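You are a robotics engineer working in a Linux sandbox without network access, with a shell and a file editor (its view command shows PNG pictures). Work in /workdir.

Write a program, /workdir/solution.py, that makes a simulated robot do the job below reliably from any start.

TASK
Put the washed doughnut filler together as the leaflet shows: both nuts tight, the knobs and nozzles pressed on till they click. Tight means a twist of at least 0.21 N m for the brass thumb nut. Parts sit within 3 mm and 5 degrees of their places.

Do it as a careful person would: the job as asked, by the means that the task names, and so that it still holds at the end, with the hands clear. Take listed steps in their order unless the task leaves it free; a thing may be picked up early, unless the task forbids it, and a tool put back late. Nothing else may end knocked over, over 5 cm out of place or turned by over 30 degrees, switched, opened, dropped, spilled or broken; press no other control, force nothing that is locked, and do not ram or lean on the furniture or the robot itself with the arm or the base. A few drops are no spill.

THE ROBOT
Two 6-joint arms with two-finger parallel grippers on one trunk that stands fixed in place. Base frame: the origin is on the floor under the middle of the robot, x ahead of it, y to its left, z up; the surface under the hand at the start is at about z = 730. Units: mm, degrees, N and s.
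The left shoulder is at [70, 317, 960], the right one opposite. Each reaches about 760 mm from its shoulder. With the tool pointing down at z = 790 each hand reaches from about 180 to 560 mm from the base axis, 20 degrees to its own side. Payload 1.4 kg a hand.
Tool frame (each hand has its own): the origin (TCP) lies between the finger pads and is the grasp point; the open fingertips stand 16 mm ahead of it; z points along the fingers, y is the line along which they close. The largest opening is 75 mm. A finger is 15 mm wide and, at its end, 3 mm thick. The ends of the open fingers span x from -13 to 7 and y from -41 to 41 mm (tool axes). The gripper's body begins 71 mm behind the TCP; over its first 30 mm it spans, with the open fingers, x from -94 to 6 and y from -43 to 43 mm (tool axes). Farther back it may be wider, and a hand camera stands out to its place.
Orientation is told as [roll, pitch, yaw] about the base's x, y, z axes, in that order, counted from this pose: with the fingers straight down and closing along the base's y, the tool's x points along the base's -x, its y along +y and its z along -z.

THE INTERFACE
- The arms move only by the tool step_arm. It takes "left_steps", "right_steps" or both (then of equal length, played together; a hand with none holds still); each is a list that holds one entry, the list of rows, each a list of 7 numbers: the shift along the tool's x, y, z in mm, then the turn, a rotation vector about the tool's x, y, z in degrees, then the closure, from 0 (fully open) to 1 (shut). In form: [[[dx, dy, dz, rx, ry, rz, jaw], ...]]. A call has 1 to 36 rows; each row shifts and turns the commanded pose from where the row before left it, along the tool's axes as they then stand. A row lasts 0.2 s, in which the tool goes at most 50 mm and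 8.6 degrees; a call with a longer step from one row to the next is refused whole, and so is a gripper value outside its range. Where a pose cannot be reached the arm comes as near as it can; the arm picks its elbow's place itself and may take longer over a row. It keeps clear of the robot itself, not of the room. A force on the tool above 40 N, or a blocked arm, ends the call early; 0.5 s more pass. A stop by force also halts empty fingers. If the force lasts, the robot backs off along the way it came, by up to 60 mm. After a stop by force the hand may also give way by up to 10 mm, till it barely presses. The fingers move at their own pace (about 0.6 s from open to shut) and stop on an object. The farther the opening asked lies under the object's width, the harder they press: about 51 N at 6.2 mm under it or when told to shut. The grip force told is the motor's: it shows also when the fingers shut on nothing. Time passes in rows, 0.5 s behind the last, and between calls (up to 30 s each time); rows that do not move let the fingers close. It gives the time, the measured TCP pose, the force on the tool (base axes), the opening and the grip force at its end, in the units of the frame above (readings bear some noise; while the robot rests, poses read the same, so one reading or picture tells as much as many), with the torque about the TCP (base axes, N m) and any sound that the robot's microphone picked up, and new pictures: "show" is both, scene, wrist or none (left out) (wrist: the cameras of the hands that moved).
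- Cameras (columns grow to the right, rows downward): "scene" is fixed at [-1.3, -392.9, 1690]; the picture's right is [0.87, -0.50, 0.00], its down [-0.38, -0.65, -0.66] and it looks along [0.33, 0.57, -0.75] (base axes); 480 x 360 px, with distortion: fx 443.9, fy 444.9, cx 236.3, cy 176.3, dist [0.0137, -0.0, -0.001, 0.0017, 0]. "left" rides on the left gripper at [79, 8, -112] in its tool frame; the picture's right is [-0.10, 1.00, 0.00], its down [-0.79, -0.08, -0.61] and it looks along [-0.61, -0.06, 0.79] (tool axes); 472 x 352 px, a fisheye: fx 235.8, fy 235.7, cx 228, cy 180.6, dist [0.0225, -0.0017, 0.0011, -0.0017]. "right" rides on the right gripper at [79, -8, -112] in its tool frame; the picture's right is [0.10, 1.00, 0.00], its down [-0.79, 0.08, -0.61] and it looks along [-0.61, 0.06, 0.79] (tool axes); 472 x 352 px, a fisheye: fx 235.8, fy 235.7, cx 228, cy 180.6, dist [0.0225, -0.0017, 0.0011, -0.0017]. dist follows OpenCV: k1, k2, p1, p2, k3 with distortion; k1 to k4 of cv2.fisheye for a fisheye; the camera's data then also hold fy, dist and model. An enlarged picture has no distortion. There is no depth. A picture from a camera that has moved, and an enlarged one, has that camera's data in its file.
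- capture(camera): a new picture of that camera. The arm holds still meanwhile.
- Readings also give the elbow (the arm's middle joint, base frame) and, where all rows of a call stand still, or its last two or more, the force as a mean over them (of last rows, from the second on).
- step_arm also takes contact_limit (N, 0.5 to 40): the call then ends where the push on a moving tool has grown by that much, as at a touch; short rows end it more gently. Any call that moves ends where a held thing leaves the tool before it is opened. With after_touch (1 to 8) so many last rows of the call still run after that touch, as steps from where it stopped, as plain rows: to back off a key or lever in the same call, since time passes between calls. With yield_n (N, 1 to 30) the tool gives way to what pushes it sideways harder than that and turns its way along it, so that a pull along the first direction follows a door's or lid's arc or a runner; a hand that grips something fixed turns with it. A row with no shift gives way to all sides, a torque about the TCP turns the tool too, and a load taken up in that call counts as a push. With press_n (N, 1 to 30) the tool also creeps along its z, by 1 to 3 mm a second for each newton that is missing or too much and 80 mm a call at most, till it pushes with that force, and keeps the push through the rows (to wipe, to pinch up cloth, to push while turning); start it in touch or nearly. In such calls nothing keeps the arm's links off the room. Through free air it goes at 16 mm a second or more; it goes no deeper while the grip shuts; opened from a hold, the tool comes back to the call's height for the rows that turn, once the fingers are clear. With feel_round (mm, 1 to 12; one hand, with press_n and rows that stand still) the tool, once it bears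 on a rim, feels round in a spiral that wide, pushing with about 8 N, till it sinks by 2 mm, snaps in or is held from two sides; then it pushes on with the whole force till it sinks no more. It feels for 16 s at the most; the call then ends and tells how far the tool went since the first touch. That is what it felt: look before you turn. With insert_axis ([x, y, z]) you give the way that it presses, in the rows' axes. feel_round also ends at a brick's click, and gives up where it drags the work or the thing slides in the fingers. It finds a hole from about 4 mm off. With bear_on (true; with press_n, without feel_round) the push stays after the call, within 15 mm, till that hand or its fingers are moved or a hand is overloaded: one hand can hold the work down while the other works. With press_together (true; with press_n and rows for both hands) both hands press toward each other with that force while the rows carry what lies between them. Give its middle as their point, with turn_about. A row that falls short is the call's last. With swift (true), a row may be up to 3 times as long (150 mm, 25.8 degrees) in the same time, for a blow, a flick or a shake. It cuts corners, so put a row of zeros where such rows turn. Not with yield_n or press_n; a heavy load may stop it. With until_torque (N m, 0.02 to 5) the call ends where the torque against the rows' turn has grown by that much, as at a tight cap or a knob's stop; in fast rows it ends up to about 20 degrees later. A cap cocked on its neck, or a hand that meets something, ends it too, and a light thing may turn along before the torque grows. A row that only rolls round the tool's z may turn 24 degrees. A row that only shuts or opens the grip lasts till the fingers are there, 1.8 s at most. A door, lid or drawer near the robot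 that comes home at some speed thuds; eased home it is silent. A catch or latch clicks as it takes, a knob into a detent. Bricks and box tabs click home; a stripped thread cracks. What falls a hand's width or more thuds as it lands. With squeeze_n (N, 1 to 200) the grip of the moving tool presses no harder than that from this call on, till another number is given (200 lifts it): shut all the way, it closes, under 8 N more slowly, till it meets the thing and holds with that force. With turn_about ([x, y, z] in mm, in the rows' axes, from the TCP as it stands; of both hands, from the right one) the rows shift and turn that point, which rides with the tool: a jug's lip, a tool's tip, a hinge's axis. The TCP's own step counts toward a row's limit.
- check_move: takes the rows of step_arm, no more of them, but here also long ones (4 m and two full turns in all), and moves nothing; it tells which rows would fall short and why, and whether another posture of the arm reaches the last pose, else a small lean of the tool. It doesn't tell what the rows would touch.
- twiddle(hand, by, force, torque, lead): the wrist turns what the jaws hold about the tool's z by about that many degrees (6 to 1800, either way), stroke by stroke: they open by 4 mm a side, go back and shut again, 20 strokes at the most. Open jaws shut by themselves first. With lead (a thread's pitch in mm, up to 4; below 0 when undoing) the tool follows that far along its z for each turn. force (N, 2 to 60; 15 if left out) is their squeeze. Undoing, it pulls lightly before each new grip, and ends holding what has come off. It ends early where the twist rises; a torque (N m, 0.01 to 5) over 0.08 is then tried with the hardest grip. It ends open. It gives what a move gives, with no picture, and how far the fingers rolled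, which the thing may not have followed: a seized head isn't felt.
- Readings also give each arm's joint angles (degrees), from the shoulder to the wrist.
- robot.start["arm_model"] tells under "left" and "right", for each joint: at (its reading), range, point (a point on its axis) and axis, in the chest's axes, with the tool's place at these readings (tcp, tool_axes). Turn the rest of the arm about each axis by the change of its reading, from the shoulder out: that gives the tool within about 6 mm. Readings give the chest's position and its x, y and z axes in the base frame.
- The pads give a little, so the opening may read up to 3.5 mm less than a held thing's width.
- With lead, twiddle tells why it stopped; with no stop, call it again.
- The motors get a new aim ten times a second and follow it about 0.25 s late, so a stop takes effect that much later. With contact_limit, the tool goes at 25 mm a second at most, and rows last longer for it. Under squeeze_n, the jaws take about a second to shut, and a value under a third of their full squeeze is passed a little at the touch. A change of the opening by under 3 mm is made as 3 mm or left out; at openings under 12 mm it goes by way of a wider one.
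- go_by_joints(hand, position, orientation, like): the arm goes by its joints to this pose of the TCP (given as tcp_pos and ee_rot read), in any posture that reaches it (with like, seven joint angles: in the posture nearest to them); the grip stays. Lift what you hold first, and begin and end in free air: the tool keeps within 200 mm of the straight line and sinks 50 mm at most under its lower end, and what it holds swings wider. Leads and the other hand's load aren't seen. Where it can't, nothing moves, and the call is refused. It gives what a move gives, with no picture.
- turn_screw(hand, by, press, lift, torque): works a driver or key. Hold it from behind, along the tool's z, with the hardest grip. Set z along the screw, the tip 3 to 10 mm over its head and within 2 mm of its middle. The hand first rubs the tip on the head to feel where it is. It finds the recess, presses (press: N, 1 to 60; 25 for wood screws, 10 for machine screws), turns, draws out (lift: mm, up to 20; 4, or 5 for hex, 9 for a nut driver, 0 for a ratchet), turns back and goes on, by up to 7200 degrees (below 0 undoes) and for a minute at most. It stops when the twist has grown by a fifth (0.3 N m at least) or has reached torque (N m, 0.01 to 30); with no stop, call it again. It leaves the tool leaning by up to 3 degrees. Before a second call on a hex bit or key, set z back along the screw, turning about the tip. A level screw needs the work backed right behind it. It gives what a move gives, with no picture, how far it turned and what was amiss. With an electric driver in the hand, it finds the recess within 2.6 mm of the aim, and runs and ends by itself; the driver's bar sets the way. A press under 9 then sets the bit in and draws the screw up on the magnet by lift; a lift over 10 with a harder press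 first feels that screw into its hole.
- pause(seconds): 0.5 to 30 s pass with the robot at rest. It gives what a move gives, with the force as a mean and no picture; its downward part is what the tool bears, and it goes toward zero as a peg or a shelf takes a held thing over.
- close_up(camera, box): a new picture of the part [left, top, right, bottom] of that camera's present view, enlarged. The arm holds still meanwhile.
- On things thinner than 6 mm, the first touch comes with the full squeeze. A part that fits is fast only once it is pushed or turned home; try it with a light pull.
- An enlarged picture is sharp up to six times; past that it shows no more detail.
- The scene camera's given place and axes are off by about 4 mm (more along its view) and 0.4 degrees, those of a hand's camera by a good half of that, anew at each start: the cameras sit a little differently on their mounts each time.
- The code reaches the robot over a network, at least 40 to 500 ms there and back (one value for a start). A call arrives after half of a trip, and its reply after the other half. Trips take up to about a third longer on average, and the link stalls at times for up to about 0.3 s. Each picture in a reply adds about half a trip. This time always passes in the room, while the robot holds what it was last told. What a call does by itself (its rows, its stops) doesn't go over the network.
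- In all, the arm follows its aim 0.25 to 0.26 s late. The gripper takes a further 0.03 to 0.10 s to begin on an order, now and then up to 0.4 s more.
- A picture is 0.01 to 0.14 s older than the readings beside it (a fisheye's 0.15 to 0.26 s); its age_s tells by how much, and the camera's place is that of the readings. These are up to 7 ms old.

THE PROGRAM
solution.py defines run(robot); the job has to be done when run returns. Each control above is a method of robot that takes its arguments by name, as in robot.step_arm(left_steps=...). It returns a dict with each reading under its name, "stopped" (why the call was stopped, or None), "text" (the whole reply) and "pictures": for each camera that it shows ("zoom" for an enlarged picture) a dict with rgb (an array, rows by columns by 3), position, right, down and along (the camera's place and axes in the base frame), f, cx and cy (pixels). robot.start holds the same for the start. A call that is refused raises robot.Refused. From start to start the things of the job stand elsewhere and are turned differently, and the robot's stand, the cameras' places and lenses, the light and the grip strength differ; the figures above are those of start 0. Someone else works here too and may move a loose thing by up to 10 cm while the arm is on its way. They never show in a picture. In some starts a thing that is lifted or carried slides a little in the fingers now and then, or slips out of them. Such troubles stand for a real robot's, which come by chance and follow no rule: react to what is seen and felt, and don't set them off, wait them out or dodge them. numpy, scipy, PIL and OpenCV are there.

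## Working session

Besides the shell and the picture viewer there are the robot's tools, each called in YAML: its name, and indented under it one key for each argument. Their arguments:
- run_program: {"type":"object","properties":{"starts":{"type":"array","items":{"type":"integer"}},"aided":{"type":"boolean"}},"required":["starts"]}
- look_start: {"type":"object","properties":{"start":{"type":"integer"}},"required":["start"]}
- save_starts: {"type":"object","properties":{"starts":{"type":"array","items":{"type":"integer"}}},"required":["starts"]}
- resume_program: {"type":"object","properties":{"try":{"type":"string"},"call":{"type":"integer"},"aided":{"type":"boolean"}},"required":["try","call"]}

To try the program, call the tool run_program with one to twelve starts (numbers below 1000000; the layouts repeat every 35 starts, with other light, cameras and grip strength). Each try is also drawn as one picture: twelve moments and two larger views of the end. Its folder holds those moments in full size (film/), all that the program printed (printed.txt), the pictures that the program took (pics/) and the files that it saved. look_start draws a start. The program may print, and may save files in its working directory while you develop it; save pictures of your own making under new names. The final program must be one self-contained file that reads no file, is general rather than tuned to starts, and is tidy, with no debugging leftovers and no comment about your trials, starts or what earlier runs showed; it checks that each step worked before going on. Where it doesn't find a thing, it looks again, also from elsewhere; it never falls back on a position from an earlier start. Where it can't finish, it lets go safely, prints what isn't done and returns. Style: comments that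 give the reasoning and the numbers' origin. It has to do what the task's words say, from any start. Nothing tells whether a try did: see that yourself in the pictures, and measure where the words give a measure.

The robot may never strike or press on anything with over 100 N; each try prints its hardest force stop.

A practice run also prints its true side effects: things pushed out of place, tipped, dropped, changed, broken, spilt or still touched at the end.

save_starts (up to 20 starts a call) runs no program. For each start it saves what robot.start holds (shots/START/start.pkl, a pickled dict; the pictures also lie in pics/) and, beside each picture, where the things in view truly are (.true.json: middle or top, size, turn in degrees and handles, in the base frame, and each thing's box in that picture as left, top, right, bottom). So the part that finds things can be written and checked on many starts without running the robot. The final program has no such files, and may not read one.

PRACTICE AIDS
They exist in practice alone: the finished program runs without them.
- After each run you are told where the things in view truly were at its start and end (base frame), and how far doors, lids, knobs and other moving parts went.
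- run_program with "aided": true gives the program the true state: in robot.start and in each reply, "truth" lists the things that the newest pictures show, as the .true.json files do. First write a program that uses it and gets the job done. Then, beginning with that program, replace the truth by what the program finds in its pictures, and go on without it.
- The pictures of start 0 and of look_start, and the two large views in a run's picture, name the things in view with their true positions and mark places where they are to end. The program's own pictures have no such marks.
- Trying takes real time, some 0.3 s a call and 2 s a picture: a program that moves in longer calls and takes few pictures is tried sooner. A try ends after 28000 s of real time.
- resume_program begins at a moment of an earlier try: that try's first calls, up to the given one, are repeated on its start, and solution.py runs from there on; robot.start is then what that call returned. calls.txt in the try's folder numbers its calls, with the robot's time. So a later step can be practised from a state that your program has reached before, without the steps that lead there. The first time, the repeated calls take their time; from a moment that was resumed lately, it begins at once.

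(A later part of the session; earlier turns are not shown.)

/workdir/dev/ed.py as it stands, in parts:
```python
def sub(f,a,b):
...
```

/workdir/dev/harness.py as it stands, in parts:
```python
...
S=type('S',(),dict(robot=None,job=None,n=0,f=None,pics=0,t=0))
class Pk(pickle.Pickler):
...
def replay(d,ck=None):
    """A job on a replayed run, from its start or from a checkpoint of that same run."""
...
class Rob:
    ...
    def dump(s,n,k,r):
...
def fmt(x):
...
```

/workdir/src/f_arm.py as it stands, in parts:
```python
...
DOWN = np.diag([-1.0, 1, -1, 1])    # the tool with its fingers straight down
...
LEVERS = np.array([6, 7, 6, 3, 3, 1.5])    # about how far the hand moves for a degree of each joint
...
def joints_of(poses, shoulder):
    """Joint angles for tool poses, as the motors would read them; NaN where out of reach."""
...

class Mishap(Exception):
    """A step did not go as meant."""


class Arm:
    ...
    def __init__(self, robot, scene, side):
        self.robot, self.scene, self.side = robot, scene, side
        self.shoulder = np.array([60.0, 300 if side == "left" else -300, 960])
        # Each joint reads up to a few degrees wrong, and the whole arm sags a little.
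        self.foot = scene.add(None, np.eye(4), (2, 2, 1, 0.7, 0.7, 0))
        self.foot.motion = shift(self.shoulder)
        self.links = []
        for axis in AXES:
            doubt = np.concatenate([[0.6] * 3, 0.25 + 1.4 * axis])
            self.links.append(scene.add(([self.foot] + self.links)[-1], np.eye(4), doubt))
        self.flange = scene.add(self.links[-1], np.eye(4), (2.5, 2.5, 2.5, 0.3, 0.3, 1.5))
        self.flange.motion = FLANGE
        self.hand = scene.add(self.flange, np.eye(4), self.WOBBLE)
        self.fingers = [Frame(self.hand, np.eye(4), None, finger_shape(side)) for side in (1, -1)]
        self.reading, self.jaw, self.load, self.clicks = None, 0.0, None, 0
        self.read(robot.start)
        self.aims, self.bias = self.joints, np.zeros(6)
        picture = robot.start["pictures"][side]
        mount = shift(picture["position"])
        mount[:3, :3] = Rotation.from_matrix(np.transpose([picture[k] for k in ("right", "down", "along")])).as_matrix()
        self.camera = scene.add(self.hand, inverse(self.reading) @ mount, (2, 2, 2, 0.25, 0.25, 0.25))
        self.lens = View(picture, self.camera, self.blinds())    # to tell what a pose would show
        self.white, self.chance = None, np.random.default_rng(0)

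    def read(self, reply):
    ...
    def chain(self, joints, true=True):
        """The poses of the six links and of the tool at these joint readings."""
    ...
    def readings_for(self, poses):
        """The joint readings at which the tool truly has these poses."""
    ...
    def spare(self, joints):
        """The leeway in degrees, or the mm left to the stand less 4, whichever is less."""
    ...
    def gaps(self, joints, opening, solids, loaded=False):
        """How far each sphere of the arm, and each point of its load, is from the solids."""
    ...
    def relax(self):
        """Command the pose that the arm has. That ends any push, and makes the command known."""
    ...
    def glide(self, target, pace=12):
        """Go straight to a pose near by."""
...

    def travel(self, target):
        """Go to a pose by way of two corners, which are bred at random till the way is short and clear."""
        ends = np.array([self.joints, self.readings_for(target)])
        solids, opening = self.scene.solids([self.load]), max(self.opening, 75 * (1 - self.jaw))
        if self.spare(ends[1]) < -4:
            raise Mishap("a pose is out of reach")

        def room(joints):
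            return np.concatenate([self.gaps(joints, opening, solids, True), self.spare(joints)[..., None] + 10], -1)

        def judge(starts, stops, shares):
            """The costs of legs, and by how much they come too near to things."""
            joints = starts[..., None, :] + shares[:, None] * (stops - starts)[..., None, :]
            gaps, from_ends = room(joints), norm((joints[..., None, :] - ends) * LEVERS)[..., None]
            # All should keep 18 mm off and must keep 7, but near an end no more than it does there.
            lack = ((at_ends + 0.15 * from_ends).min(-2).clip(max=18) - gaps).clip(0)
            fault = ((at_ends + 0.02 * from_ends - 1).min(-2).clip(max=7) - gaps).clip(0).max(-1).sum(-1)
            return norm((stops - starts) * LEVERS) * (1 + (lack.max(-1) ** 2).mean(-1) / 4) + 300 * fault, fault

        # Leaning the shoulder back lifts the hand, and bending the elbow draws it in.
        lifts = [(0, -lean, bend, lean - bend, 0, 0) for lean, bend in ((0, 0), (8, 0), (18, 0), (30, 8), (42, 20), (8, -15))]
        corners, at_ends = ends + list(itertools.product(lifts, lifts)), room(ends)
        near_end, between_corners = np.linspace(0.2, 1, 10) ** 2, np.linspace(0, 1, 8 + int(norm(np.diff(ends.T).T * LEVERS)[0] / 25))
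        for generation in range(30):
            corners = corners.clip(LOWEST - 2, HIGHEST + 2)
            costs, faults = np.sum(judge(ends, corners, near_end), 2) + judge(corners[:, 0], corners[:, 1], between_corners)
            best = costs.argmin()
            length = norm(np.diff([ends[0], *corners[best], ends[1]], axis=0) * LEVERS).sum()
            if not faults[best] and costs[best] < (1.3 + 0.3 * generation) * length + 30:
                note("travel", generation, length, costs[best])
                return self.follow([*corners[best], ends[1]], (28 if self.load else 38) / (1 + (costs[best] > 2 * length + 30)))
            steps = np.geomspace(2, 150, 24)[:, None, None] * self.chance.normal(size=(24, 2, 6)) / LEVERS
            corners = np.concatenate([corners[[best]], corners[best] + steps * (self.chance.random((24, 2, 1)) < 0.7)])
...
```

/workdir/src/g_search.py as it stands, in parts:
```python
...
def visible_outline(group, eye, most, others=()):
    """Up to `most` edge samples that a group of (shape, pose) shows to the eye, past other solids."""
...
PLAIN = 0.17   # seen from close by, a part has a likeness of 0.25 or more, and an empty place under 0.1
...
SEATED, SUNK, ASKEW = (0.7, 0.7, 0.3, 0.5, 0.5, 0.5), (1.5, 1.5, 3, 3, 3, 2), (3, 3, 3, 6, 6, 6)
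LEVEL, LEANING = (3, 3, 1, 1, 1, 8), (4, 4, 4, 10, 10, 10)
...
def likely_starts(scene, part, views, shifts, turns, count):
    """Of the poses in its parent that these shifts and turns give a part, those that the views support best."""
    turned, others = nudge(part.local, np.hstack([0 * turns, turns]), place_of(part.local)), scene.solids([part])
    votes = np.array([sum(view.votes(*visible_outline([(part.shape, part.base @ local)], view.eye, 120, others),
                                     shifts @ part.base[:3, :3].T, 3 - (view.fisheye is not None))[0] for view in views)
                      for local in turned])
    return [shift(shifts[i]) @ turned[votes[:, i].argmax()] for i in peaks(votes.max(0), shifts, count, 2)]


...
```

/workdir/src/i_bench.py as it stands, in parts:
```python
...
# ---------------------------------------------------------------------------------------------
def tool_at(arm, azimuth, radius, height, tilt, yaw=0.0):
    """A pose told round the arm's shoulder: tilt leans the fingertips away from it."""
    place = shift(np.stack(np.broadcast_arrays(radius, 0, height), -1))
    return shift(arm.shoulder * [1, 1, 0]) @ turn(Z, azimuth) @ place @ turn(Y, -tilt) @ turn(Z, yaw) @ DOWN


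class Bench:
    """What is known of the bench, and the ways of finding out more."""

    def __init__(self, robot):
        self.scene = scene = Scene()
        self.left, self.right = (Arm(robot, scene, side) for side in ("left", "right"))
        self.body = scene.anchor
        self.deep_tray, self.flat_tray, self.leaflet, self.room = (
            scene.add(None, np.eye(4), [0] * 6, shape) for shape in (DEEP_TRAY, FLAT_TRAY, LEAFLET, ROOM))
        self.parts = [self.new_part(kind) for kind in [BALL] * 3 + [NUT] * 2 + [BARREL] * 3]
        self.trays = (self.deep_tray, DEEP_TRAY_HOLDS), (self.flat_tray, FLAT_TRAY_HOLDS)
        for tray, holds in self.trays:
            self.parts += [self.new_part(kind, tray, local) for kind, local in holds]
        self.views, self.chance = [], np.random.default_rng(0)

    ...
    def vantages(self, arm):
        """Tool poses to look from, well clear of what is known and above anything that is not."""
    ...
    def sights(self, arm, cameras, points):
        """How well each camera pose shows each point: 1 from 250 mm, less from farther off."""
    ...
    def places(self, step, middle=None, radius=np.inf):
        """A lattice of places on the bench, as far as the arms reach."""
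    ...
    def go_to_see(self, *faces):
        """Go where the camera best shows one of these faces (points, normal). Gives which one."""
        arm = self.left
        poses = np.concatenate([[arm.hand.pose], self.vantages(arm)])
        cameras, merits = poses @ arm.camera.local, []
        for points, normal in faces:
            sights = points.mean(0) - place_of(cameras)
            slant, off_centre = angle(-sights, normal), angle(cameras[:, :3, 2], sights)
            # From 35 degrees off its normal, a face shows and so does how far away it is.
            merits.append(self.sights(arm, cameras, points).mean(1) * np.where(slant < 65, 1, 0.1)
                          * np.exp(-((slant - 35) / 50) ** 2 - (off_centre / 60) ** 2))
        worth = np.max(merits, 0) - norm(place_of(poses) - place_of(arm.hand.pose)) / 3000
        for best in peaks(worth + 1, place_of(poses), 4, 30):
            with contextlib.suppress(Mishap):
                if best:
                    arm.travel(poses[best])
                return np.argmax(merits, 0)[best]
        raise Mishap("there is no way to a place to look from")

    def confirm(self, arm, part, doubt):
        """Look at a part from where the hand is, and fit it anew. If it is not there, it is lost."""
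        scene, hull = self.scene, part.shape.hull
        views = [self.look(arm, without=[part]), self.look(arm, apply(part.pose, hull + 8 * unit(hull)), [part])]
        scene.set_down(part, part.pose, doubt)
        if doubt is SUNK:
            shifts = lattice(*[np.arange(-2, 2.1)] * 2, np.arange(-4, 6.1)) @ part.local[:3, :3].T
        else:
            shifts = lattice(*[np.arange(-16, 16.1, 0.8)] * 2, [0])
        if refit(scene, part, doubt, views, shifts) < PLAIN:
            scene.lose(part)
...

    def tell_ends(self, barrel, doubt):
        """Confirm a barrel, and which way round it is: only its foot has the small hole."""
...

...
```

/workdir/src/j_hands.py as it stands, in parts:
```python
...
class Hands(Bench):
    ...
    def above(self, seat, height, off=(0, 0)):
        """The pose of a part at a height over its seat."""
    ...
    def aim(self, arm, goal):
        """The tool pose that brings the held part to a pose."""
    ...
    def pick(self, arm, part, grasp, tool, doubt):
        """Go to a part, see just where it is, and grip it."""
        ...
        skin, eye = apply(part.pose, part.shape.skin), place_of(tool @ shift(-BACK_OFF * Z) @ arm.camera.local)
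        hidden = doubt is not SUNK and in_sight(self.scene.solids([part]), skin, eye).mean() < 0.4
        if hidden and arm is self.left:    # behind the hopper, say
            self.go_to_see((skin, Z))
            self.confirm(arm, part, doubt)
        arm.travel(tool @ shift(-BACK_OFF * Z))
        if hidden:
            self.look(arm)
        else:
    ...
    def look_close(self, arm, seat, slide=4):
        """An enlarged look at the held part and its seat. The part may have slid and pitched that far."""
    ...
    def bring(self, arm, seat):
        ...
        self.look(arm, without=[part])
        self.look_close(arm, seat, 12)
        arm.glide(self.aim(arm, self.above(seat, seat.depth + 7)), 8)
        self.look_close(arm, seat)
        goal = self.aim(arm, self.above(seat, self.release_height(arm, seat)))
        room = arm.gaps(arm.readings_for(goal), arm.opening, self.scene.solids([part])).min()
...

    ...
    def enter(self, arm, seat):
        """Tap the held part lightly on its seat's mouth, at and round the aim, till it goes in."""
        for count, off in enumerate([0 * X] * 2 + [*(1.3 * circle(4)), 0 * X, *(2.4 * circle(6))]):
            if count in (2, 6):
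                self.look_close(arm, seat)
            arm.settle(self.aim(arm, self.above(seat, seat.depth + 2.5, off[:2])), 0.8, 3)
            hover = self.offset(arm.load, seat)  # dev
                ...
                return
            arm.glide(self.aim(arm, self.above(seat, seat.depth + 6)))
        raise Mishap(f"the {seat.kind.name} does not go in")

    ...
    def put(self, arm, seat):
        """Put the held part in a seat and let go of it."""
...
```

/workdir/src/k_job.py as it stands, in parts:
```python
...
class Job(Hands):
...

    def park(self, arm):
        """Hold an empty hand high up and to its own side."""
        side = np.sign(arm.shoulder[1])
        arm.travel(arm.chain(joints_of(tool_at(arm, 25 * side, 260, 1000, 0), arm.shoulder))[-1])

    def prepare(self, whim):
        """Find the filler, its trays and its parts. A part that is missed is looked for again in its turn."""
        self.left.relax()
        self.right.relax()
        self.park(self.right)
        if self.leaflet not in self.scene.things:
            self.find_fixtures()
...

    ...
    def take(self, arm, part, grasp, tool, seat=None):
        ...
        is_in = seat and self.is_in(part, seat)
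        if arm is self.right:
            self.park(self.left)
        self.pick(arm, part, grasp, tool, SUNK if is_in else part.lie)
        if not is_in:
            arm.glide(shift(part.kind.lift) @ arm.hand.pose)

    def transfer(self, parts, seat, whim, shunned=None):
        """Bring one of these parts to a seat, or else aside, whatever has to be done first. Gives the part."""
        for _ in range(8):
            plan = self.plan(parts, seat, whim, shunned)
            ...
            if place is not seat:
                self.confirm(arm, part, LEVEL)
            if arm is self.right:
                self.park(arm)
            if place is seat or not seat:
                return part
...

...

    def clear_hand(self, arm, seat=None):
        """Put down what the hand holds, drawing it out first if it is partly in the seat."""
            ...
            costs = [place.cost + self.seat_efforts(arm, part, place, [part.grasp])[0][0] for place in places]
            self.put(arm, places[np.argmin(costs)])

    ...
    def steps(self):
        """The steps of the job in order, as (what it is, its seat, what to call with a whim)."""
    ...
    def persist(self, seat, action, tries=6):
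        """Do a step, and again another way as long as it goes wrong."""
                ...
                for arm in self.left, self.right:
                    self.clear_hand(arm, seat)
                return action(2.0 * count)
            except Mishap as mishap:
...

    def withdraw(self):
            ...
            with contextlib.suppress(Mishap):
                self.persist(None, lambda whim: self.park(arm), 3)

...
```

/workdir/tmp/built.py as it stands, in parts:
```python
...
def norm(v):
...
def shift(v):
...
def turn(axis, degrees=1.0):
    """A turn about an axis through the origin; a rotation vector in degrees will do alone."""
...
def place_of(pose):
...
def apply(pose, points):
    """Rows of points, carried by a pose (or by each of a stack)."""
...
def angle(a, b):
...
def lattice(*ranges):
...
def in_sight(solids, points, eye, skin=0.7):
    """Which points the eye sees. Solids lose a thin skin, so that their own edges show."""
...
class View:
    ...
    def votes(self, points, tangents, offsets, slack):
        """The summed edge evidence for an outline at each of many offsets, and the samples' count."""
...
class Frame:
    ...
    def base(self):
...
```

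```bash
cd /workdir; cat src/a_math.py src/d_view.py; cat dev/harness.py; cat dev/build.py; cat dev/res.py; cat lg
```

```text
import contextlib
import copy
import functools
import itertools

import cv2
import numpy as np
from scipy.spatial.transform import Rotation

# ---------------------------------------------------------------------------------------------
# Poses are 4 x 4 matrices, in mm; every helper also takes stacks of them.
# ---------------------------------------------------------------------------------------------
X, Y, Z = np.eye(3)


def norm(v):
    return np.linalg.norm(v, axis=-1)


def unit(v):
    v = np.asarray(v, float)
    return v / (norm(v)[..., None] + 1e-12)


def shift(v):
    v = np.asarray(v, float)
    pose = np.tile(np.eye(4), v.shape[:-1] + (1, 1))
    pose[..., :3, 3] = v
    return pose


def turn(axis, degrees=1.0):
    """A turn about an axis through the origin; a rotation vector in degrees will do alone."""
    vector = np.asarray(axis, float) * np.asarray(degrees, float)[..., None]
    pose = shift(0 * vector)
    matrices = Rotation.from_rotvec(vector.reshape(-1, 3), degrees=True).as_matrix()
    pose[..., :3, :3] = matrices.reshape(vector.shape + (3,))
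    return pose


def turn_of(pose):
    """The rotation vector of a pose, in degrees."""
    vectors = Rotation.from_matrix(pose[..., :3, :3].reshape(-1, 3, 3)).as_rotvec(degrees=True)
    return vectors.reshape(pose.shape[:-2] + (3,))


def place_of(pose):
    return pose[..., :3, 3]


def inverse(pose):
    return np.linalg.inv(pose)


def apply(pose, points):
    """Rows of points, carried by a pose (or by each of a stack)."""
    return points @ np.swapaxes(pose[..., :3, :3], -1, -2) + pose[..., None, :3, 3]


def nudge(pose, twist, about):
    """The pose after a shift twist[:3] and a turn twist[3:] about a point, in base axes."""
    return shift(about + twist[..., :3]) @ turn(twist[..., 3:]) @ shift(-about) @ pose


def twist_between(start, end, about):
    """The twist that nudges `start` into `end`."""
    step = end @ inverse(start)
    return np.concatenate([apply(step, about[None])[..., 0, :] - about, turn_of(step)], -1)


def between(start, end, shares):
    """Poses on the straight way from one pose to another."""
    shares = np.asarray(shares, float)[..., None]
    about = place_of(start)
    return nudge(start, shares * twist_between(start, end, about), about)


def angle(a, b):
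    return np.degrees(np.arccos(np.clip((unit(a) * unit(b)).sum(-1), -1, 1)))


def swing(a, b):
    """The least turn that takes direction a to direction b."""
    axis = np.cross(a, b)
    return turn(unit(axis + 1e-9 * np.cross(a, [0.6, 0.8, 0.1])), angle(a, b))


def lattice(*ranges):
    return np.array(list(itertools.product(*ranges)), float)


# ---------------------------------------------------------------------------------------------
# Pictures
# ---------------------------------------------------------------------------------------------
class View:
    """One picture, and the frame of the camera that took it."""

    def __init__(self, picture, camera, blinds, white=None):
        self.camera, self.pose = camera, camera.pose
        self.focal = np.array([picture["f"], picture.get("fy", picture["f"])], np.float32)
        self.centre = np.array([picture["cx"], picture["cy"]], np.float32)
        self.fisheye = picture["dist"] if picture.get("model") == "fisheye" else None
        rgb = cv2.GaussianBlur(picture["rgb"].astype(np.float32), (0, 0), 0.7)
        self.white = white_of(rgb) if white is None else white
        self.image = np.clip(rgb * (130 / self.white), 0, 255).astype(np.uint8)
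        self.grain = 0.4 + 1.5 * np.percentile(norm(np.diff(rgb[::3], axis=1) * 130 / self.white), 35) / 3 ** 0.5
        self.clear = np.zeros(rgb.shape[:2], np.uint8)
        self.clear[4:-4, 4:-4] = 1
        if self.fisheye is not None:   # the lens leaves the corners black, from 1.15 f on
            self.clear &= norm(np.indices(self.clear.shape).T - self.centre[::-1]).T < 1.13 * self.focal[0]
        for corners in blinds:
            hull = cv2.convexHull(np.clip(self.project(corners), -3000, 3000).astype(np.int32))
            cv2.fillConvexPoly(self.clear, hull, 0)
        self.clear = cv2.erode(self.clear, np.ones((5, 5), np.uint8))
        self.fresh, self.maps = self.clear, {}

    def kept(self, camera, outlines):
        """The view for a later search, blind to the edges that known things account for."""
        view = copy.copy(self)
        view.camera, view.maps, view.fresh = camera, {}, self.fresh.copy()
        for points, tangents, step in outlines:
            ends = self.project(points[:, None] + 0.6 * step * tangents[:, None] * [[-1], [1]])
            cv2.polylines(view.fresh, np.round(ends).astype(np.int32), False, 0, 4)
        return view

    @property
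    def eye(self):
        return place_of(self.pose)

    def project(self, points):
        local = (points - self.eye.astype(points.dtype)) @ self.pose[:3, :3].astype(points.dtype)
        if self.fisheye is None:
            scale = 1 / np.maximum(local[..., 2], 1e-3)
        else:
            off_axis = np.hypot(local[..., 0], local[..., 1]) + 1e-6
            theta = np.arctan2(off_axis, local[..., 2])
            k1, k2, k3, k4 = map(float, self.fisheye)
            square = np.minimum(theta * theta, 1.5)
            scale = theta * (1 + square * (k1 + square * (k2 + square * (k3 + square * k4)))) / off_axis
        return local[..., :2] * scale[..., None] * self.focal + self.centre

    def cell(self, pixels):
        """Row and column of the nearest pixel; outside the picture, of its (masked) border."""
        height, width = self.clear.shape
        return (np.clip(pixels[..., 1] + 0.5, 0, height - 1).astype(int),
                np.clip(pixels[..., 0] + 0.5, 0, width - 1).astype(int))

    def shows(self, points):
        return self.clear[self.cell(self.project(points))] > 0

    def tint(self, points, colour):
        """How like a colour the picture is at these points, from 0 to 1."""
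        rgb = self.image[self.cell(self.project(points))] + 3.0
        return np.exp(-0.5 * (norm(rgb / rgb.sum(-1, keepdims=True) - colour) / 0.13) ** 2)

    def lines(self, points, tangents):
        """Where edge samples show: pixels, and unit vectors along and across the edge."""
        pixels = self.project(points)
        along = unit(self.project(points + 0.1 * tangents) - pixels)
        return pixels, along, along[..., ::-1] * [-1, 1]

    def edges_near(self, lines, doubt):
        """For each sample, how far across it the likeliest edge lies (px) and its weight (0 to 1)."""
        pixels, along, across = lines
        half = int(min(26, 2.5 * doubt.max() + 3))
        steps = np.arange(-half, half + 1.0)
        spots = np.float32(pixels[:, None] + steps[:, None] * across[:, None])
        picture = self.image.astype(np.float32)
        before, middle, after = (cv2.remap(picture, spots + np.float32(side * along[:, None]), None,
                                           cv2.INTER_LINEAR, borderMode=cv2.BORDER_REPLICATE)
                                 for side in (-1.5, 0, 1.5))
        profile = (before + middle + after) / 3
        # Grey levels per pixel across the edge, less what an edge of another direction would add.
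        slope = (norm(profile[:, 2:] - profile[:, :-2]) / 2 - 0.2 * norm(after - before)[:, 1:-1]) / 3 ** 0.5
        left, here, right = slope[:, :-2], slope[:, 1:-1], slope[:, 2:]
        peaks = here * (here >= left) * (here >= right)
        steps = steps[2:-2]
        best = np.argmax(np.minimum(peaks, 12) * np.exp(-0.5 * (steps / doubt[:, None]) ** 2), 1)
        left, here, right, peak = (a[np.arange(len(best)), best] for a in (left, here, right, peaks))
        miss = steps[best] + np.clip(0.5 * (left - right) / (left - 2 * here + right - 1e-6), -0.5, 0.5)
        return miss, self.strength(peak) / (1 + (miss / (0.8 * doubt)) ** 2) ** 2

    def strength(self, slope):
        """0 for a slope that the picture's grain may give, 1 for one that is surely an edge."""
        return np.clip((slope - self.grain) / (1 + self.grain), 0, 1)

    def edge_maps(self, slack):
        """For each of 8 directions: is there such an edge within `slack` px, beyond chance?"""
        if slack not in self.maps:
            dx, dy = (cv2.Sobel(self.image, cv2.CV_32F, 1 - i, i, scale=1 / 8) for i in (0, 1))
            xx, xy, yy = ((a * b).mean(2) for a, b in ((dx, dx), (dx, dy), (dy, dy)))
            layers = []
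            for a in np.arange(8) * np.pi / 8:
                square = np.abs(xx * np.cos(a) ** 2 + xy * np.sin(2 * a) + yy * np.sin(a) ** 2)
                slope = np.sqrt(square) - 2 * np.sqrt(np.abs(xx + yy - square))
                layer = np.float32(self.strength(slope) * self.fresh)
                layer = cv2.dilate(layer, np.ones((2 * slack - 1,) * 2, np.uint8))
                layers.append(cv2.GaussianBlur(layer, (0, 0), 0.6 * slack))
            layers = np.array(layers)
            self.maps[slack] = np.int8(100 * (layers - 0.7 * layers.mean(0)))
        return self.maps[slack]

    def busy(self, points):
        """How much unexplained edge there is within some 10 px of each point."""
        if "busy" not in self.maps:
            self.maps["busy"] = cv2.blur(self.edge_maps(2).max(0).clip(0).astype(np.uint8), (21, 21))
        return self.maps["busy"][self.cell(self.project(points))] / 100

    def votes(self, points, tangents, offsets, slack):
        """The summed edge evidence for an outline at each of many offsets, and the samples' count."""
        across = self.lines(points, tangents)[2]
        layer = np.round(np.arctan2(across[:, 1], across[:, 0]) * 8 / np.pi).astype(int) % 8
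        row, column = self.cell(self.project(np.float32(points) + np.float32(offsets[:, None])))
        clear = self.fresh[row, column]
        return (self.edge_maps(slack)[layer, row, column] * clear).sum(1) / 100, clear.sum(1)


def white_of(rgb):
    """The bench's colour: that of the bright and nearly grey pixels."""
    pixels = rgb[::4, ::4].reshape(-1, 3)
    pixels = pixels[np.ptp(pixels, axis=1) < 0.22 * pixels.max(1)]
    bright = pixels.sum(1)
    return np.median(pixels[bright > 0.6 * np.percentile(bright, 90)], 0) + 1


"""Runs the sources with logging and checkpoints; resumes from a checkpoint when the robot starts mid-way."""
import os; os.environ['OMP_NUM_THREADS']='1'; os.environ['OPENBLAS_NUM_THREADS']='1'
import sys,glob,pickle,time,traceback,json,shutil
import numpy as np, cv2
cv2.setNumThreads(1)
np.set_printoptions(precision=2,suppress=True,linewidth=200)
T0=time.time()
def P(v,k): return v
for f in sorted(glob.glob('/workdir/src/*.py')): exec(compile(open(f).read(),f,'exec'))
G=dict(globals())
IDS={id(v):('g',k) for k,v in G.items() if isinstance(v,(Shape,Kind)) or k in('LEVEL','LEANING','SEATED','SUNK','ASKEW')}
for k,v in G.items():
    if isinstance(v,Kind): IDS[id(v.shape)]=('s',k)
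S=type('S',(),dict(robot=None,job=None,n=0,f=None,pics=0,t=0))
class Pk(pickle.Pickler):
    def persistent_id(s,o):
        if isinstance(o,Rob): return ('r',0)
        if isinstance(o,Grasp):
            for k,v in G.items():
                if isinstance(v,Kind) and any(o is g for g in grasps_of(v)): return ('gr',(k,list(grasps_of(v)).index(o)))
        return IDS.get(id(o))
class Up(pickle.Unpickler):
    def persistent_load(s,p): return S.robot if p[0]=='r' else G[p[1]] if p[0]=='g' else grasps_of(G[p[1][0]])[p[1][1]] if p[0]=='gr' else G[p[1]].shape
class Replay:
    """Gives back a run's replies in order, whatever is asked."""
    Refused=KeyError
    def __init__(s,d): s.f=open(d+'/log.pkl','rb'); s.start=s.next()[2]
    def next(s):
        n,k,r=pickle.load(s.f)
        for p in r['pictures'].values(): p['rgb']=cv2.imdecode(p['rgb'],1)
        return n,k,r
    def __getattr__(s,n):
        def f(**k):
            m,_,r=s.next(); assert m==n,(m,n); return r
        return f
def replay(d,ck=None):
    """A job on a replayed run, from its start or from a checkpoint of that same run."""
    d=glob.glob('/workdir/runs/'+d)[0]; rp=Replay(d); S.robot=Rob(rp); S.n=0
    if ck is None: S.job=Job(S.robot); return S.job
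    job=restore(d+'/ck_%s.pkl'%ck); first=int(open(d+'/dev.log').readline().split()[0]) if rp.start.get('time_s',1)>0 else 0
    for _ in range(S.n-first): pickle.load(rp.f)
    return job
class Rob:
    def __init__(s,r):
        s.r=r; s.start=r.start; s.Refused=r.Refused; s.f=None if isinstance(r,Replay) else open('log.pkl','wb'); s.dump('start',{},r.start)
    def dump(s,n,k,r):
        if not s.f: return
        r=dict(r); r['pictures']={c:{**p,'rgb':cv2.imencode('.png',p['rgb'])[1]} for c,p in r.get('pictures',{}).items()}
        pickle.dump((n,k,r),s.f); s.f.flush()
    def __getattr__(s,n):
        def f(**k):
            r=getattr(s.r,n)(**k); s.dump(n,k,r); S.n+=1; S.t=r.get('time_s',S.t)
            o={a:b for a,b in k.items() if not a.endswith('_steps') and a not in('camera','box','squeeze_n','position','orientation','hand','swift','until_torque')}
            if o or r.get('stopped'): log('  call',n,o,'STOP' if r.get('stopped') else '',r.get('stopped') or '',extra(r))
            elif n=='step_arm' and extra(r).split(' F=')[0].strip(' |'): log('  call',n,extra(r))
            return r
        return f
def extra(r):
    skip=('time_s','left_','right_','chest','left joints','right joints','stopped')
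    h='left'
    return ' | '.join(l for l in r['text'].split('\n') if not l.startswith(skip))+(' F=%s T=%s w=%s'%(r.get(h+'_mean force',r.get(h+'_contact_force')),r.get(h+'_wrist_torque'),r.get(h+'_grip_width')) if 'time_s' in r else '')
def log(*a):
    if S.f: print('%4d %4.0f %3.0f %4.0f'%(S.n,S.t,time.process_time(),time.time()-T0),*a,file=S.f,flush=True)
    else: print(*a)
def overlay(view,scene,things,sc=2,im=None,col=(0,255,0)):
    if im is None:
        im=cv2.resize(view.image,None,fx=sc,fy=sc,interpolation=cv2.INTER_CUBIC); m=cv2.resize(view.clear,None,fx=sc,fy=sc,interpolation=0)==0; im[m]=im[m]*.8+[0,0,30]
    if not things: return im
    sol=scene.solids(things)+[s for t in things for s in t.shape.solids_at(t.pose)]
    for t,m in zip(things,scene.samples(view,things,sol)):
        if not m.any(): continue
        p,tg=(a[m] for a in t.shape.outline(t.pose,view.eye)); u,al,ac=view.lines(p,tg)
        for a,b in zip(u,al):
            q=(a+.5)*sc-.5; cv2.line(im,tuple(np.round((q-1.2*b)*16).astype(int)),tuple(np.round((q+1.2*b)*16).astype(int)),col,1,cv2.LINE_AA,4)
    return im
def fmt(x):
    if isinstance(x,Frame): return '%s%s'%(x.kind.name if hasattr(x,'kind') else 'frame',fmt(x.pose))
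    if isinstance(x,np.ndarray) and x.shape==(4,4): return '(%.1f,%.1f,%.1f|z %.2f,%.2f,%.2f|x %.2f,%.2f,%.2f)'%(*place_of(x),*x[:3,2],*x[:3,0])
    if isinstance(x,(float,np.floating)): return '%.2f'%x
    if isinstance(x,(list,tuple)): return '['+' '.join(fmt(y) for y in x)+']'
    if isinstance(x,(dict,View)): return ''
    return str(x)
def snap(view,things,tag=''):
    if not S.f: return
    os.makedirs('ov',exist_ok=True)
    cv2.imwrite('ov/%04d%s.jpg'%(S.n,tag),overlay(view,S.job.scene,things,1.5)[...,::-1],[1,88])
def note(what,*a):
    if what=='look':
        arm,view,things,m,e=a; snap(view,things); log('  look',arm.side[0],'f%d'%view.focal[0],'%.2f of %d'%(m/(e+1e-9),e)); return
    if what=='inspect':
        snap(a[-1],[Frame(None,a[2],None,a[0].shape)],'i'); log(what,a[0].kind.name,fmt(a[1]),fmt(a[2])); return
    if what=='refit':
        snap(a[-1],[a[0]],'r'); log('  refit',fmt(a[0]),fmt(a[1])); return
    if what=='view': snap(a[0],a[1],'v'); return
    log(what,*[fmt(x) for x in a])
def checkpoint(job,name):
    for v in job.views: v.maps={}
    views=job.views
    if name!='prepared': job.views=[]
    with open('ck_%s.pkl'%name,'wb') as f: Pk(f).dump((S.n,job))
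    job.views=views
    r=job.left.reply
    json.dump([S.n,S.t,r['left_tcp_pos']],open('ck_%s.json'%name,'w'))
    log('CHECKPOINT',name,'call',S.n)
def upgrade(job):
    for a in job.left,job.right:
        if not hasattr(a,'chance'): a.chance=np.random.default_rng(0)
def restore(path):
    S.n,job=Up(open(path,'rb')).load(); S.job=job; upgrade(job); return job
def run(robot,body):
    S.robot=robot=Rob(robot); S.f=open('dev.log','w'); job=None
    if robot.start.get('time_s',1)>0:
        want=json.load(open('/workdir/dev/resume.json')); start=os.getcwd().split('start')[-1].split('_')[0]
        job=restore(want[start]); log('resumed',want[start])
    try:
        if job is None:
            job=S.job=Job(robot); job.persist(None,job.prepare); checkpoint(job,'prepared')
        body(job)
    except Exception:
        log(traceback.format_exc()); print(traceback.format_exc()[-400:])
"""Joins src/*.py into the single-file program, leaving out the development notes."""
import glob,re,ast,sys
out=[]
for f in sorted(glob.glob('/workdir/src/*.py')):
    lines=[l for l in open(f).read().rstrip('\n').split('\n') if not re.match(r'\s*note\(',l) and not l.endswith('# dev')]
    out.append('\n'.join(lines))
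text='\n\n\n'.join(out)+'\n'
tree=ast.parse(text)
for fn in ast.walk(tree):
    if isinstance(fn,ast.FunctionDef):
        names=[n for n in ast.walk(fn) if isinstance(n,ast.Name)]
        unused={n.id for n in names if isinstance(n.ctx,ast.Store)}-{n.id for n in names if isinstance(n.ctx,ast.Load)}-{'_'}
        if unused: print('unused in',fn.name,unused)
words=re.findall(r'\w+',text)
for n in ast.walk(tree):
    if isinstance(n,(ast.FunctionDef,ast.ClassDef)) and words.count(n.name)<2 and not n.name.startswith('__'): print('never used',n.name)
open(sys.argv[1] if len(sys.argv)>1 else '/workdir/solution.py','w').write(text)
print(len(text.split('\n')),'lines; over 120:',sum(len(l)>120 for l in text.split('\n')))
import sys,json,glob,os
# res.py run checkpoint : point the harness at a checkpoint; prints the call number
d=glob.glob('/workdir/runs/'+sys.argv[1])[0]; p='/workdir/dev/resume.json'
c=json.load(open(p)) if os.path.exists(p) else {}
c[d.split('start')[-1].split('_')[0]]=d+'/ck_%s.pkl'%sys.argv[2]; json.dump(c,open(p,'w'))
print(os.path.basename(d),'call',json.load(open(d+'/ck_%s.json'%sys.argv[2]))[0])
#!/bin/bash
# lg RUN START [from to] : the log without the routine lines
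grep -v -e go_by -e settle -e '  look' -e ' travel ' -e 'stops so far: [0-9]* F' -e CHECKP runs/$(printf %03d $((10#$1)))_start${2:-*}/dev.log | awk -v a=${3:-0} -v b=${4:-99999} '$1>=a && $1<=b {$2="";$3="";$4="";print}' | sed -e 's/|x [-0-9.,]*)/)/g' -e 's/  */ /g' -e 's/\([0-9]\)\.[0-9]\([,|]\)/\1\2/g' -e 's/-0\.00/0/g' -e 's/0\.00/0/g'| cut -c1-${W:-130}
```

```bash
cd /workdir; cp -r src tmp/src_039; cat dev/ed.py; cat > tmp/e1.py <<'EOF'
import sys; sys.path.insert(0,'dev'); from ed import sub
# 1
sub('g_search.py','''    votes = np.array([sum(view.votes(*visible_outline([(part.shape, part.base @ local)], view.eye, 120, others),
                                     shifts @ part.base[:3, :3].T, 3 - (view.fisheye is not None))[0] for view in views)
                      for local in turned])
''','''    votes = np.zeros((len(turns), len(shifts)))
    for view in views:
        for row, local in zip(votes, turned):
            outline = visible_outline([(part.shape, part.base @ local)], view.eye, 120, others)
            row += view.votes(*outline, shifts @ part.base[:3, :3].T, 3 if view.fisheye is None else 2)[0]
''')
# 2
sub('i_bench.py','''def tool_at(arm, azimuth, radius, height, tilt, yaw=0.0):
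    """A pose told round the arm's shoulder: tilt leans the fingertips away from it."""
    place = shift(np.stack(np.broadcast_arrays(radius, 0, height), -1))
    return shift(arm.shoulder * [1, 1, 0]) @ turn(Z, azimuth) @ place @ turn(Y, -tilt) @ turn(Z, yaw) @ DOWN


class Bench:''','class Bench:')
sub('f_arm.py','''class Mishap(Exception):''','''def tool_at(arm, azimuth, radius, height, tilt, yaw=0.0):
    """A pose told round the arm's shoulder: tilt leans the fingertips away from it."""
    place = shift(np.stack(np.broadcast_arrays(radius, 0, height), -1))
    return shift(arm.shoulder * [1, 1, 0]) @ turn(Z, azimuth) @ place @ turn(Y, -tilt) @ turn(Z, yaw) @ DOWN


class Mishap(Exception):''')
sub('f_arm.py','''        self.white, self.chance = None, np.random.default_rng(0)
''','''        self.white, self.other, self.chance = None, None, np.random.default_rng(0)
''')
sub('f_arm.py','''    def travel(self, target):
        """Go to a pose by way of two corners, which are bred at random till the way is short and clear."""
        ends = np.array([self.joints, self.readings_for(target)])
        solids, opening = self.scene.solids([self.load]), max(self.opening, 75 * (1 - self.jaw))
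        if self.spare(ends[1]) < -4:
            raise Mishap("a pose is out of reach")
''','''    def park(self):
        """Hold the hand high up and to its own side."""
        joints = joints_of(tool_at(self, 25 * np.sign(self.shoulder[1]), 260, 1000, 0), self.shoulder)
        if np.abs(joints - self.joints).max() > 4:
            self.find_way(joints)

    def travel(self, target):
        """Go to a pose far off. Only one arm is over the bench at a time, so the two never meet."""
        joints = self.readings_for(target)
        if self.spare(joints) < -4:
            raise Mishap("a pose is out of reach")
        self.other.park()
        self.find_way(joints)

    def find_way(self, goal):
        """Go to joint readings by way of two corners, which are bred at random till the way is short and clear."""
        ends = np.array([self.joints, goal])
        solids, opening = self.scene.solids([self.load]), max(self.opening, 75 * (1 - self.jaw))
''')
sub('f_arm.py','''            # All should keep 18 mm off and must keep 7, but near an end no more than it does there.
            lack = ((at_ends + 0.15 * from_ends).min(-2).clip(max=18) - gaps).clip(0)
            fault = ((at_ends + 0.02 * from_ends - 1).min(-2).clip(max=7) - gaps).clip(0).max(-1).sum(-1)
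''','''            # All should keep 18 mm off and must keep the least, but near an end no more than it does there.
            lack = ((at_ends + 0.15 * from_ends).min(-2).clip(max=18) - gaps).clip(0)
            fault = ((at_ends + 0.02 * from_ends - 1).min(-2).clip(max=least) - gaps).clip(0).max(-1).sum(-1)
''')
sub('f_arm.py','''        lifts = [(0, -lean, bend, lean - bend, 0, 0) for lean, bend in ((0, 0), (8, 0), (18, 0), (30, 8), (42, 20), (8, -15))]
        corners, at_ends = ends + list(itertools.product(lifts, lifts)), room(ends)
        near_end, between_corners = np.linspace(0.2, 1, 10) ** 2, np.linspace(0, 1, 8 + int(norm(np.diff(ends.T).T * LEVERS)[0] / 25))
        for generation in range(30):
''','''        lifts = [ends + (0, -lean, bend, lean - bend, 0, 0)
                 for lean, bend in ((0, 0), (8, 0), (18, 0), (30, 8), (42, 20), (8, -15))]
        lifts += [self.readings_for(shift(up * Z) @ self.chain(ends)[-1] @ shift(-back * Z))
                  for up, back in ((70, 0), (15, 70))]
        lifts = np.where(np.isnan(lifts).any(-1, keepdims=True), ends, lifts)
        corners, at_ends = lattice(lifts[:, 0], lifts[:, 1]), room(ends)
        near_end = np.linspace(0.2, 1, 10) ** 2
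        between_corners = np.linspace(0, 1, 8 + int(norm((goal - self.joints) * LEVERS) / 25))
        for generation in range(45):
            least = np.interp(generation, (12, 36), (7, 0))    # out of a nook there may be no wider way
''')
sub('i_bench.py','''        self.body = scene.anchor
''','''        self.left.other, self.right.other, self.body = self.right, self.left, scene.anchor
''')
sub('k_job.py','''    def park(self, arm):
        """Hold an empty hand high up and to its own side."""
        side = np.sign(arm.shoulder[1])
        arm.travel(arm.chain(joints_of(tool_at(arm, 25 * side, 260, 1000, 0), arm.shoulder))[-1])

''','')
sub('k_job.py','''        self.right.relax()
        self.park(self.right)
''','''        self.right.relax()
''')
sub('k_job.py','''        if arm is self.right:
            self.park(self.left)
        self.pick(arm, part, grasp, tool, SUNK if is_in else part.lie)
        if not is_in:
            arm.glide(shift(part.kind.lift) @ arm.hand.pose)
''','''        self.pick(arm, part, grasp, tool, SUNK if is_in else part.lie)
        if not is_in:    # less high under an overhang
            shares = np.linspace(0.2, 1, 5)
            lifted = shift(np.outer(shares, part.kind.lift)) @ arm.hand.pose
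            room = arm.gaps(np.nan_to_num(arm.readings_for(lifted)), arm.opening, self.scene.solids([part]), True)
            arm.glide(lifted[np.argmax(room.min(1).clip(max=4) + shares)])
''')
sub('k_job.py','''                self.confirm(arm, part, LEVEL)
            if arm is self.right:
                self.park(arm)
''','''                self.look_over(part, LEVEL)
''')
sub('k_job.py','lambda whim: self.park(arm), 3)','lambda whim: arm.park(), 3)')
# 3
sub('i_bench.py','''self.sights(arm, cameras, points).mean(1) * np.where(slant < 65, 1, 0.1)''','''self.sights(arm, cameras, points).mean(1) * np.interp(slant, (52, 70), (1, 0.1))''')
sub('i_bench.py','''            shifts = lattice(*[np.arange(-16, 16.1, 0.8)] * 2, [0])
''','''            shifts = lattice(*[np.linspace(-1, 1, 41) * (2 if doubt is SEATED else 16)] * 2, [0])
''')
sub('i_bench.py','''    def tell_ends(self, barrel, doubt):''','''    def look_over(self, part, doubt):
        """Confirm a part from above. At a grazing angle, a shift along the line of sight does not show."""
        self.go_to_see((apply(part.pose, part.shape.skin), Z))
        self.confirm(self.left, part, doubt)

    def tell_ends(self, barrel, doubt):''')
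sub('j_hands.py','''        hidden = doubt is not SUNK and in_sight(self.scene.solids([part]), skin, eye).mean() < 0.4
        if hidden and arm is self.left:    # behind the hopper, say
            self.go_to_see((skin, Z))
            self.confirm(arm, part, doubt)
        arm.travel(tool @ shift(-BACK_OFF * Z))
''','''        hidden = doubt is not SUNK and in_sight(self.scene.solids([part]), skin, eye).mean() < 0.4
        if hidden or doubt is not SUNK and angle(eye - place_of(part.pose), Z) > 55:
            self.look_over(part, doubt)
            doubt = SEATED    # known that well now
        arm.travel(tool @ shift(-BACK_OFF * Z))
''')
# 4
sub('j_hands.py','''        self.look_close(arm, seat, 12)
        arm.glide(self.aim(arm, self.above(seat, seat.depth + 7)), 8)
        self.look_close(arm, seat)
''','''        plain = PLAIN * part.kind.is_round    # the fingers hide most of a slab's edges
        if self.look_close(arm, seat, 12) < plain:
            self.look_close(arm, seat, 24)
        arm.glide(self.aim(arm, self.above(seat, seat.depth + 7)), 8)
        if self.look_close(arm, seat) < plain and seat.depth:
            raise Mishap(f"the {part.kind.name} is not held as it seemed")
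''')
# 5
sub('j_hands.py','''        for count, off in enumerate([0 * X] * 2''','''        top = seat.depth
        for count, off in enumerate([0 * X] * 2''')
sub('j_hands.py','self.above(seat, seat.depth + 2.5, off[:2])','self.above(seat, top + 2.5, off[:2])')
sub('j_hands.py','''            arm.glide(self.aim(arm, self.above(seat, seat.depth + 6)))
''','''            top = max(seat.depth, height)
            arm.glide(self.aim(arm, self.above(seat, top + 6)))
''')
sub('k_job.py','''    def clear_hand(self, arm, seat=None):''','''    def clear_hand(self, arm, seat=None, whim=0):''')
sub('k_job.py','''            self.put(arm, places[np.argmin(costs)])''','''            self.put(arm, places[np.argmin(costs + whim * self.chance.random(len(costs)))])''')
sub('k_job.py','''                    self.clear_hand(arm, seat)
''','''                    self.clear_hand(arm, seat, count)
''')
EOF
python tmp/e1.py; cat tmp/t15.py; cat tmp/sol_dev.py; cat dev/dry.py
```

```text
def sub(f,a,b):
    p='/workdir/src/'+f; s=open(p).read(); assert s.count(a)==1,(f,s.count(a),a); open(p,'w').write(s.replace(a,b))
import sys; sys.path.insert(0,'/workdir/dev')
import harness as H
from harness import *
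import rp
job=replay(sys.argv[1]); last=int(sys.argv[2]); ims=[]
class Stop(BaseException): pass
def nt(what,*a):
    if what=='inspect':
        print(S.n,a[0].kind.name,fmt(a[1]),fmt(inverse(job.body.pose)@a[2]),'%.0f'%time.process_time())
        ims.append((str(S.n),rp.dots(a[-1],job.scene,[Frame(None,a[2],None,a[0].shape)])))
        if S.n>=last: raise Stop
H.note=nt; H.log=lambda *a:None
try: job.prepare(0)
except Stop: pass
rp.sheet(ims[-3:],3,400)
import sys; sys.path.insert(0,'/workdir/dev')
import harness as H
from harness import *
def body(job):
    try:
        for i,(name,seat,action) in enumerate(list(job.steps())[1:]):
            if i<getattr(job,'done',0): continue
            log('STEP',i,name); job.persist(seat,action); job.done=i+1
            checkpoint(job,'s%02d'%i)
        log('ALL DONE'); print('all done')
    finally:
        job.withdraw()
def run(robot): H.run(robot,body)
"""Dry run of the geometry (plans and travels) from a checkpoint. dry.py RUNGLOB [ck] [-v]"""
import sys; sys.path.insert(0,'/workdir/dev')
import harness as H
from harness import *
V='-v' in sys.argv; OUT=[]; GEN=[]
def teleport(arm,j):
    arm.joints=arm.aims=np.array(j)
    for link,m in zip(arm.links,LINKS@turn(AXES,arm.joints)): link.motion=m
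def follow(self,corners,pace,**o): teleport(self,corners[-1])
def grip(self,opening,squeeze=200): self.jaw=1-opening/75; self.opening=opening
Arm.follow=follow; Arm.grip=grip; Arm.steer=lambda *a,**k:None; Arm.settle=lambda s,t,*a:s.glide(t)
def pick(self,arm,part,grasp,tool,doubt):
    arm.grip(grasp.opening); arm.travel(tool@shift(-BACK_OFF*Z)); arm.glide(tool); arm.grip(grasp.width)
    arm.load,part.grasp=part,grasp; self.scene.reset(part,arm.hand,inverse(grasp.pose),IN_HAND)
def down(self,arm,seat): arm.glide(self.aim(arm,self.above(seat,seat.short)))
def again(self,parts,holes=()):
    for p in parts:
        if p.parent: self.scene.things.append(p); self.left.travel(self.vantages(self.left)[0])
Job.pick=pick; Job.confirm=Job.look=Job.look_close=Job.enter=Job.click=lambda *a,**k:None; Job.slide=down; Job.push=lambda s,a,seat,*x:down(s,a,seat); Job.find_again=again
def nt(what,*a):
    if what=='plan': OUT.append('%.0f%s%s'%(a[2],'r' if a[0]=='right' else '','>' if a[1] else ''))
    if what=='room': OUT.append('[room %s]'%' '.join('%d%s'%(n,p.kind.name) for n,p in a[0]))
    if what=='push': OUT.append('[push %d]'%a[1])
    if what=='travel': GEN.append(a)
    if V and what!='inhand': print('   ',what,*[fmt(x) for x in a])
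H.note=nt
def dry(job):
    sc=job.scene; last=None; arm=job.left
    for seat in job.seats:
        if seat.part: continue
        OUT.append(' '+(seat.kind.name[:3]+':' if seat.kind is not last else '')); last=seat.kind
        try:
            if not job.loose(seat.kind): raise Mishap('none')
            part=job.transfer(job.loose(seat.kind),seat,0)
            if seat.kind is NOZZLE:
                inward=-job.mouth(seat)[:3,2]; costs,tools=efforts(arm,NOZZLE,PRODS,part.pose,-12*inward,sc.solids([part]))
                if not np.isfinite(costs.min()): raise Mishap('prod')
                arm.grip(0); arm.travel(shift(-12*inward)@tools[costs.argmin()]@shift(-25*Z))
        except Mishap as m:
            OUT.append('!!'+str(m)[:30]); part=job.left.load or (job.loose(seat.kind) or [None])[0]
            if part: OUT.append(str(np.round(place_of(inverse(job.body.pose)@part.pose))))
            job.left.load=job.right.load=None; teleport(job.left,joints_of(tool_at(job.left,25,260,1000,0),job.left.shoulder))
        if part: sc.set_down(part,job.above(seat,-7.8*(seat.kind is NUT)),SUNK); seat.part=part
    g=np.array(GEN); txt=''.join(OUT)+' | gen %.1f max %d len %.0f'%(g[:,0].mean(),g[:,0].max(),g[:,1].mean()); OUT.clear(); GEN.clear(); return txt
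if __name__=='__main__':
    a=[x for x in sys.argv[1:] if x!='-v']
    for d in sorted(glob.glob('/workdir/runs/'+a[0])):
        p=d+'/ck_%s.pkl'%(a[1] if len(a)>1 else 'prepared')
        if os.path.exists(p):
            t=time.time(); job=restore(p); print(os.path.basename(d),'x%.0f'%job.body.pose[0,3],dry(job),'%.0fs'%(time.time()-t),flush=True)
```

```bash
cd /workdir; sed -i "s#glob.glob('/workdir/src/\*.py')): exec#glob.glob(os.environ.get('SRC','/workdir/src')+'/*.py')): exec#" dev/harness.py; cat > tmp/e2.py <<'EOF'
import sys; sys.path.insert(0,'dev'); from ed import sub
sub('i_bench.py','''        arm = self.left
        poses = np.concatenate([[arm.hand.pose], self.vantages(arm)])
''','''        arm = self.left
        self.right.park()
        poses = np.concatenate([[arm.hand.pose], self.vantages(arm)])
''')
EOF
python tmp/e2.py
cat > tmp/t17.py <<'EOF'
# dump the inputs of every inspect of a replayed run (old sources)
import os,sys; os.environ['SRC']='/workdir/tmp/src_039'; sys.path.insert(0,'/workdir/dev')
import harness as H
from harness import *
job=replay(sys.argv[1]); tag=sys.argv[1]
def nt(what,*a):
    if what=='inspect':
        fr=sys._getframe(1).f_locals
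        for v in job.views+fr['views']: v.maps={}
        with open('/workdir/tmp/insp/%s_%d.pkl'%(tag,S.n),'wb') as f: Pk(f).dump((job,a[0],fr['guesses'],fr['views']))
        print(tag,S.n,a[0].kind.name,fmt(a[1]),flush=True)
H.note=nt; H.log=lambda *a:None
try:
    job.persist(None,job.prepare)
    if len(sys.argv)>2:
        for name,seat,action in list(job.steps())[1:]: job.persist(seat,action)
except Exception as e: print('end',repr(e)[:80])
EOF
mkdir -p tmp/insp; nproc; ls runs | grep ^039; (timeout 550 python tmp/t17.py 039_start38 all &  for s in 8 13 18; do timeout 550 python tmp/t17.py 039_start$s > tmp/o$s.txt & done; wait); cat tmp/o8.txt tmp/o13.txt tmp/o18.txt
```

```text
2
039_start11
039_start12
039_start13
039_start14
039_start16
039_start17
039_start18
039_start2
039_start38
039_start39
039_start45
039_start8
039_start38 36 ball [0.40]
039_start38 39 ball [0.40]
039_start38 42 ball [0.47]
039_start38 45 nut [0.54 0.07 0.07 0.34]
039_start38 48 nut [0.34 0.08 0.08 0.05]
039_start38 51 barrel [0.45 0.43 0.45 0.11]
039_start38 57 barrel [0.36 0.34]
039_start38 63 barrel [0.45 0.32]
039_start38 363 nut [0.07 0.09 0.01 0.03]
end AssertionError(('step_arm', 'go_by_joints'))
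039_start8 36 ball [0.50]
039_start8 39 ball [0.34]
039_start8 42 ball [0.41]
039_start8 45 nut [0.55 0.55 0.55 0.55]
039_start8 48 nut [0.20 0.18 0.17 0.16 0.49 0.50 0.28]
039_start8 51 barrel [0.44 0.35]
039_start8 57 barrel [0.44 0.35]
039_start8 62 barrel [0.47 0.46]
039_start13 36 ball [0.46]
039_start13 39 ball [0.40]
039_start13 42 ball [0.25]
039_start13 45 nut [0.48 0.48 0.48 0.49]
039_start13 48 nut [0.43 0.43 0.43 0.43]
039_start13 51 barrel [0.45 0.40 0.18 0.00]
039_start13 56 barrel [0.42 0.27]
039_start13 62 barrel [0.38 0.16 0.00 0.00]
039_start18 36 ball [0.54]
039_start18 39 ball [0.40]
039_start18 42 ball [0.59]
039_start18 45 nut [0.46 0.46 0.46 0.46]
039_start18 48 nut [0.52 0.52 0.52 0.52]
039_start18 51 barrel [0.50 0.43 0.03 0.05]
039_start18 57 barrel [0.45 0.36 0.09 0.00]
039_start18 62 barrel [0.42 0.25]
```

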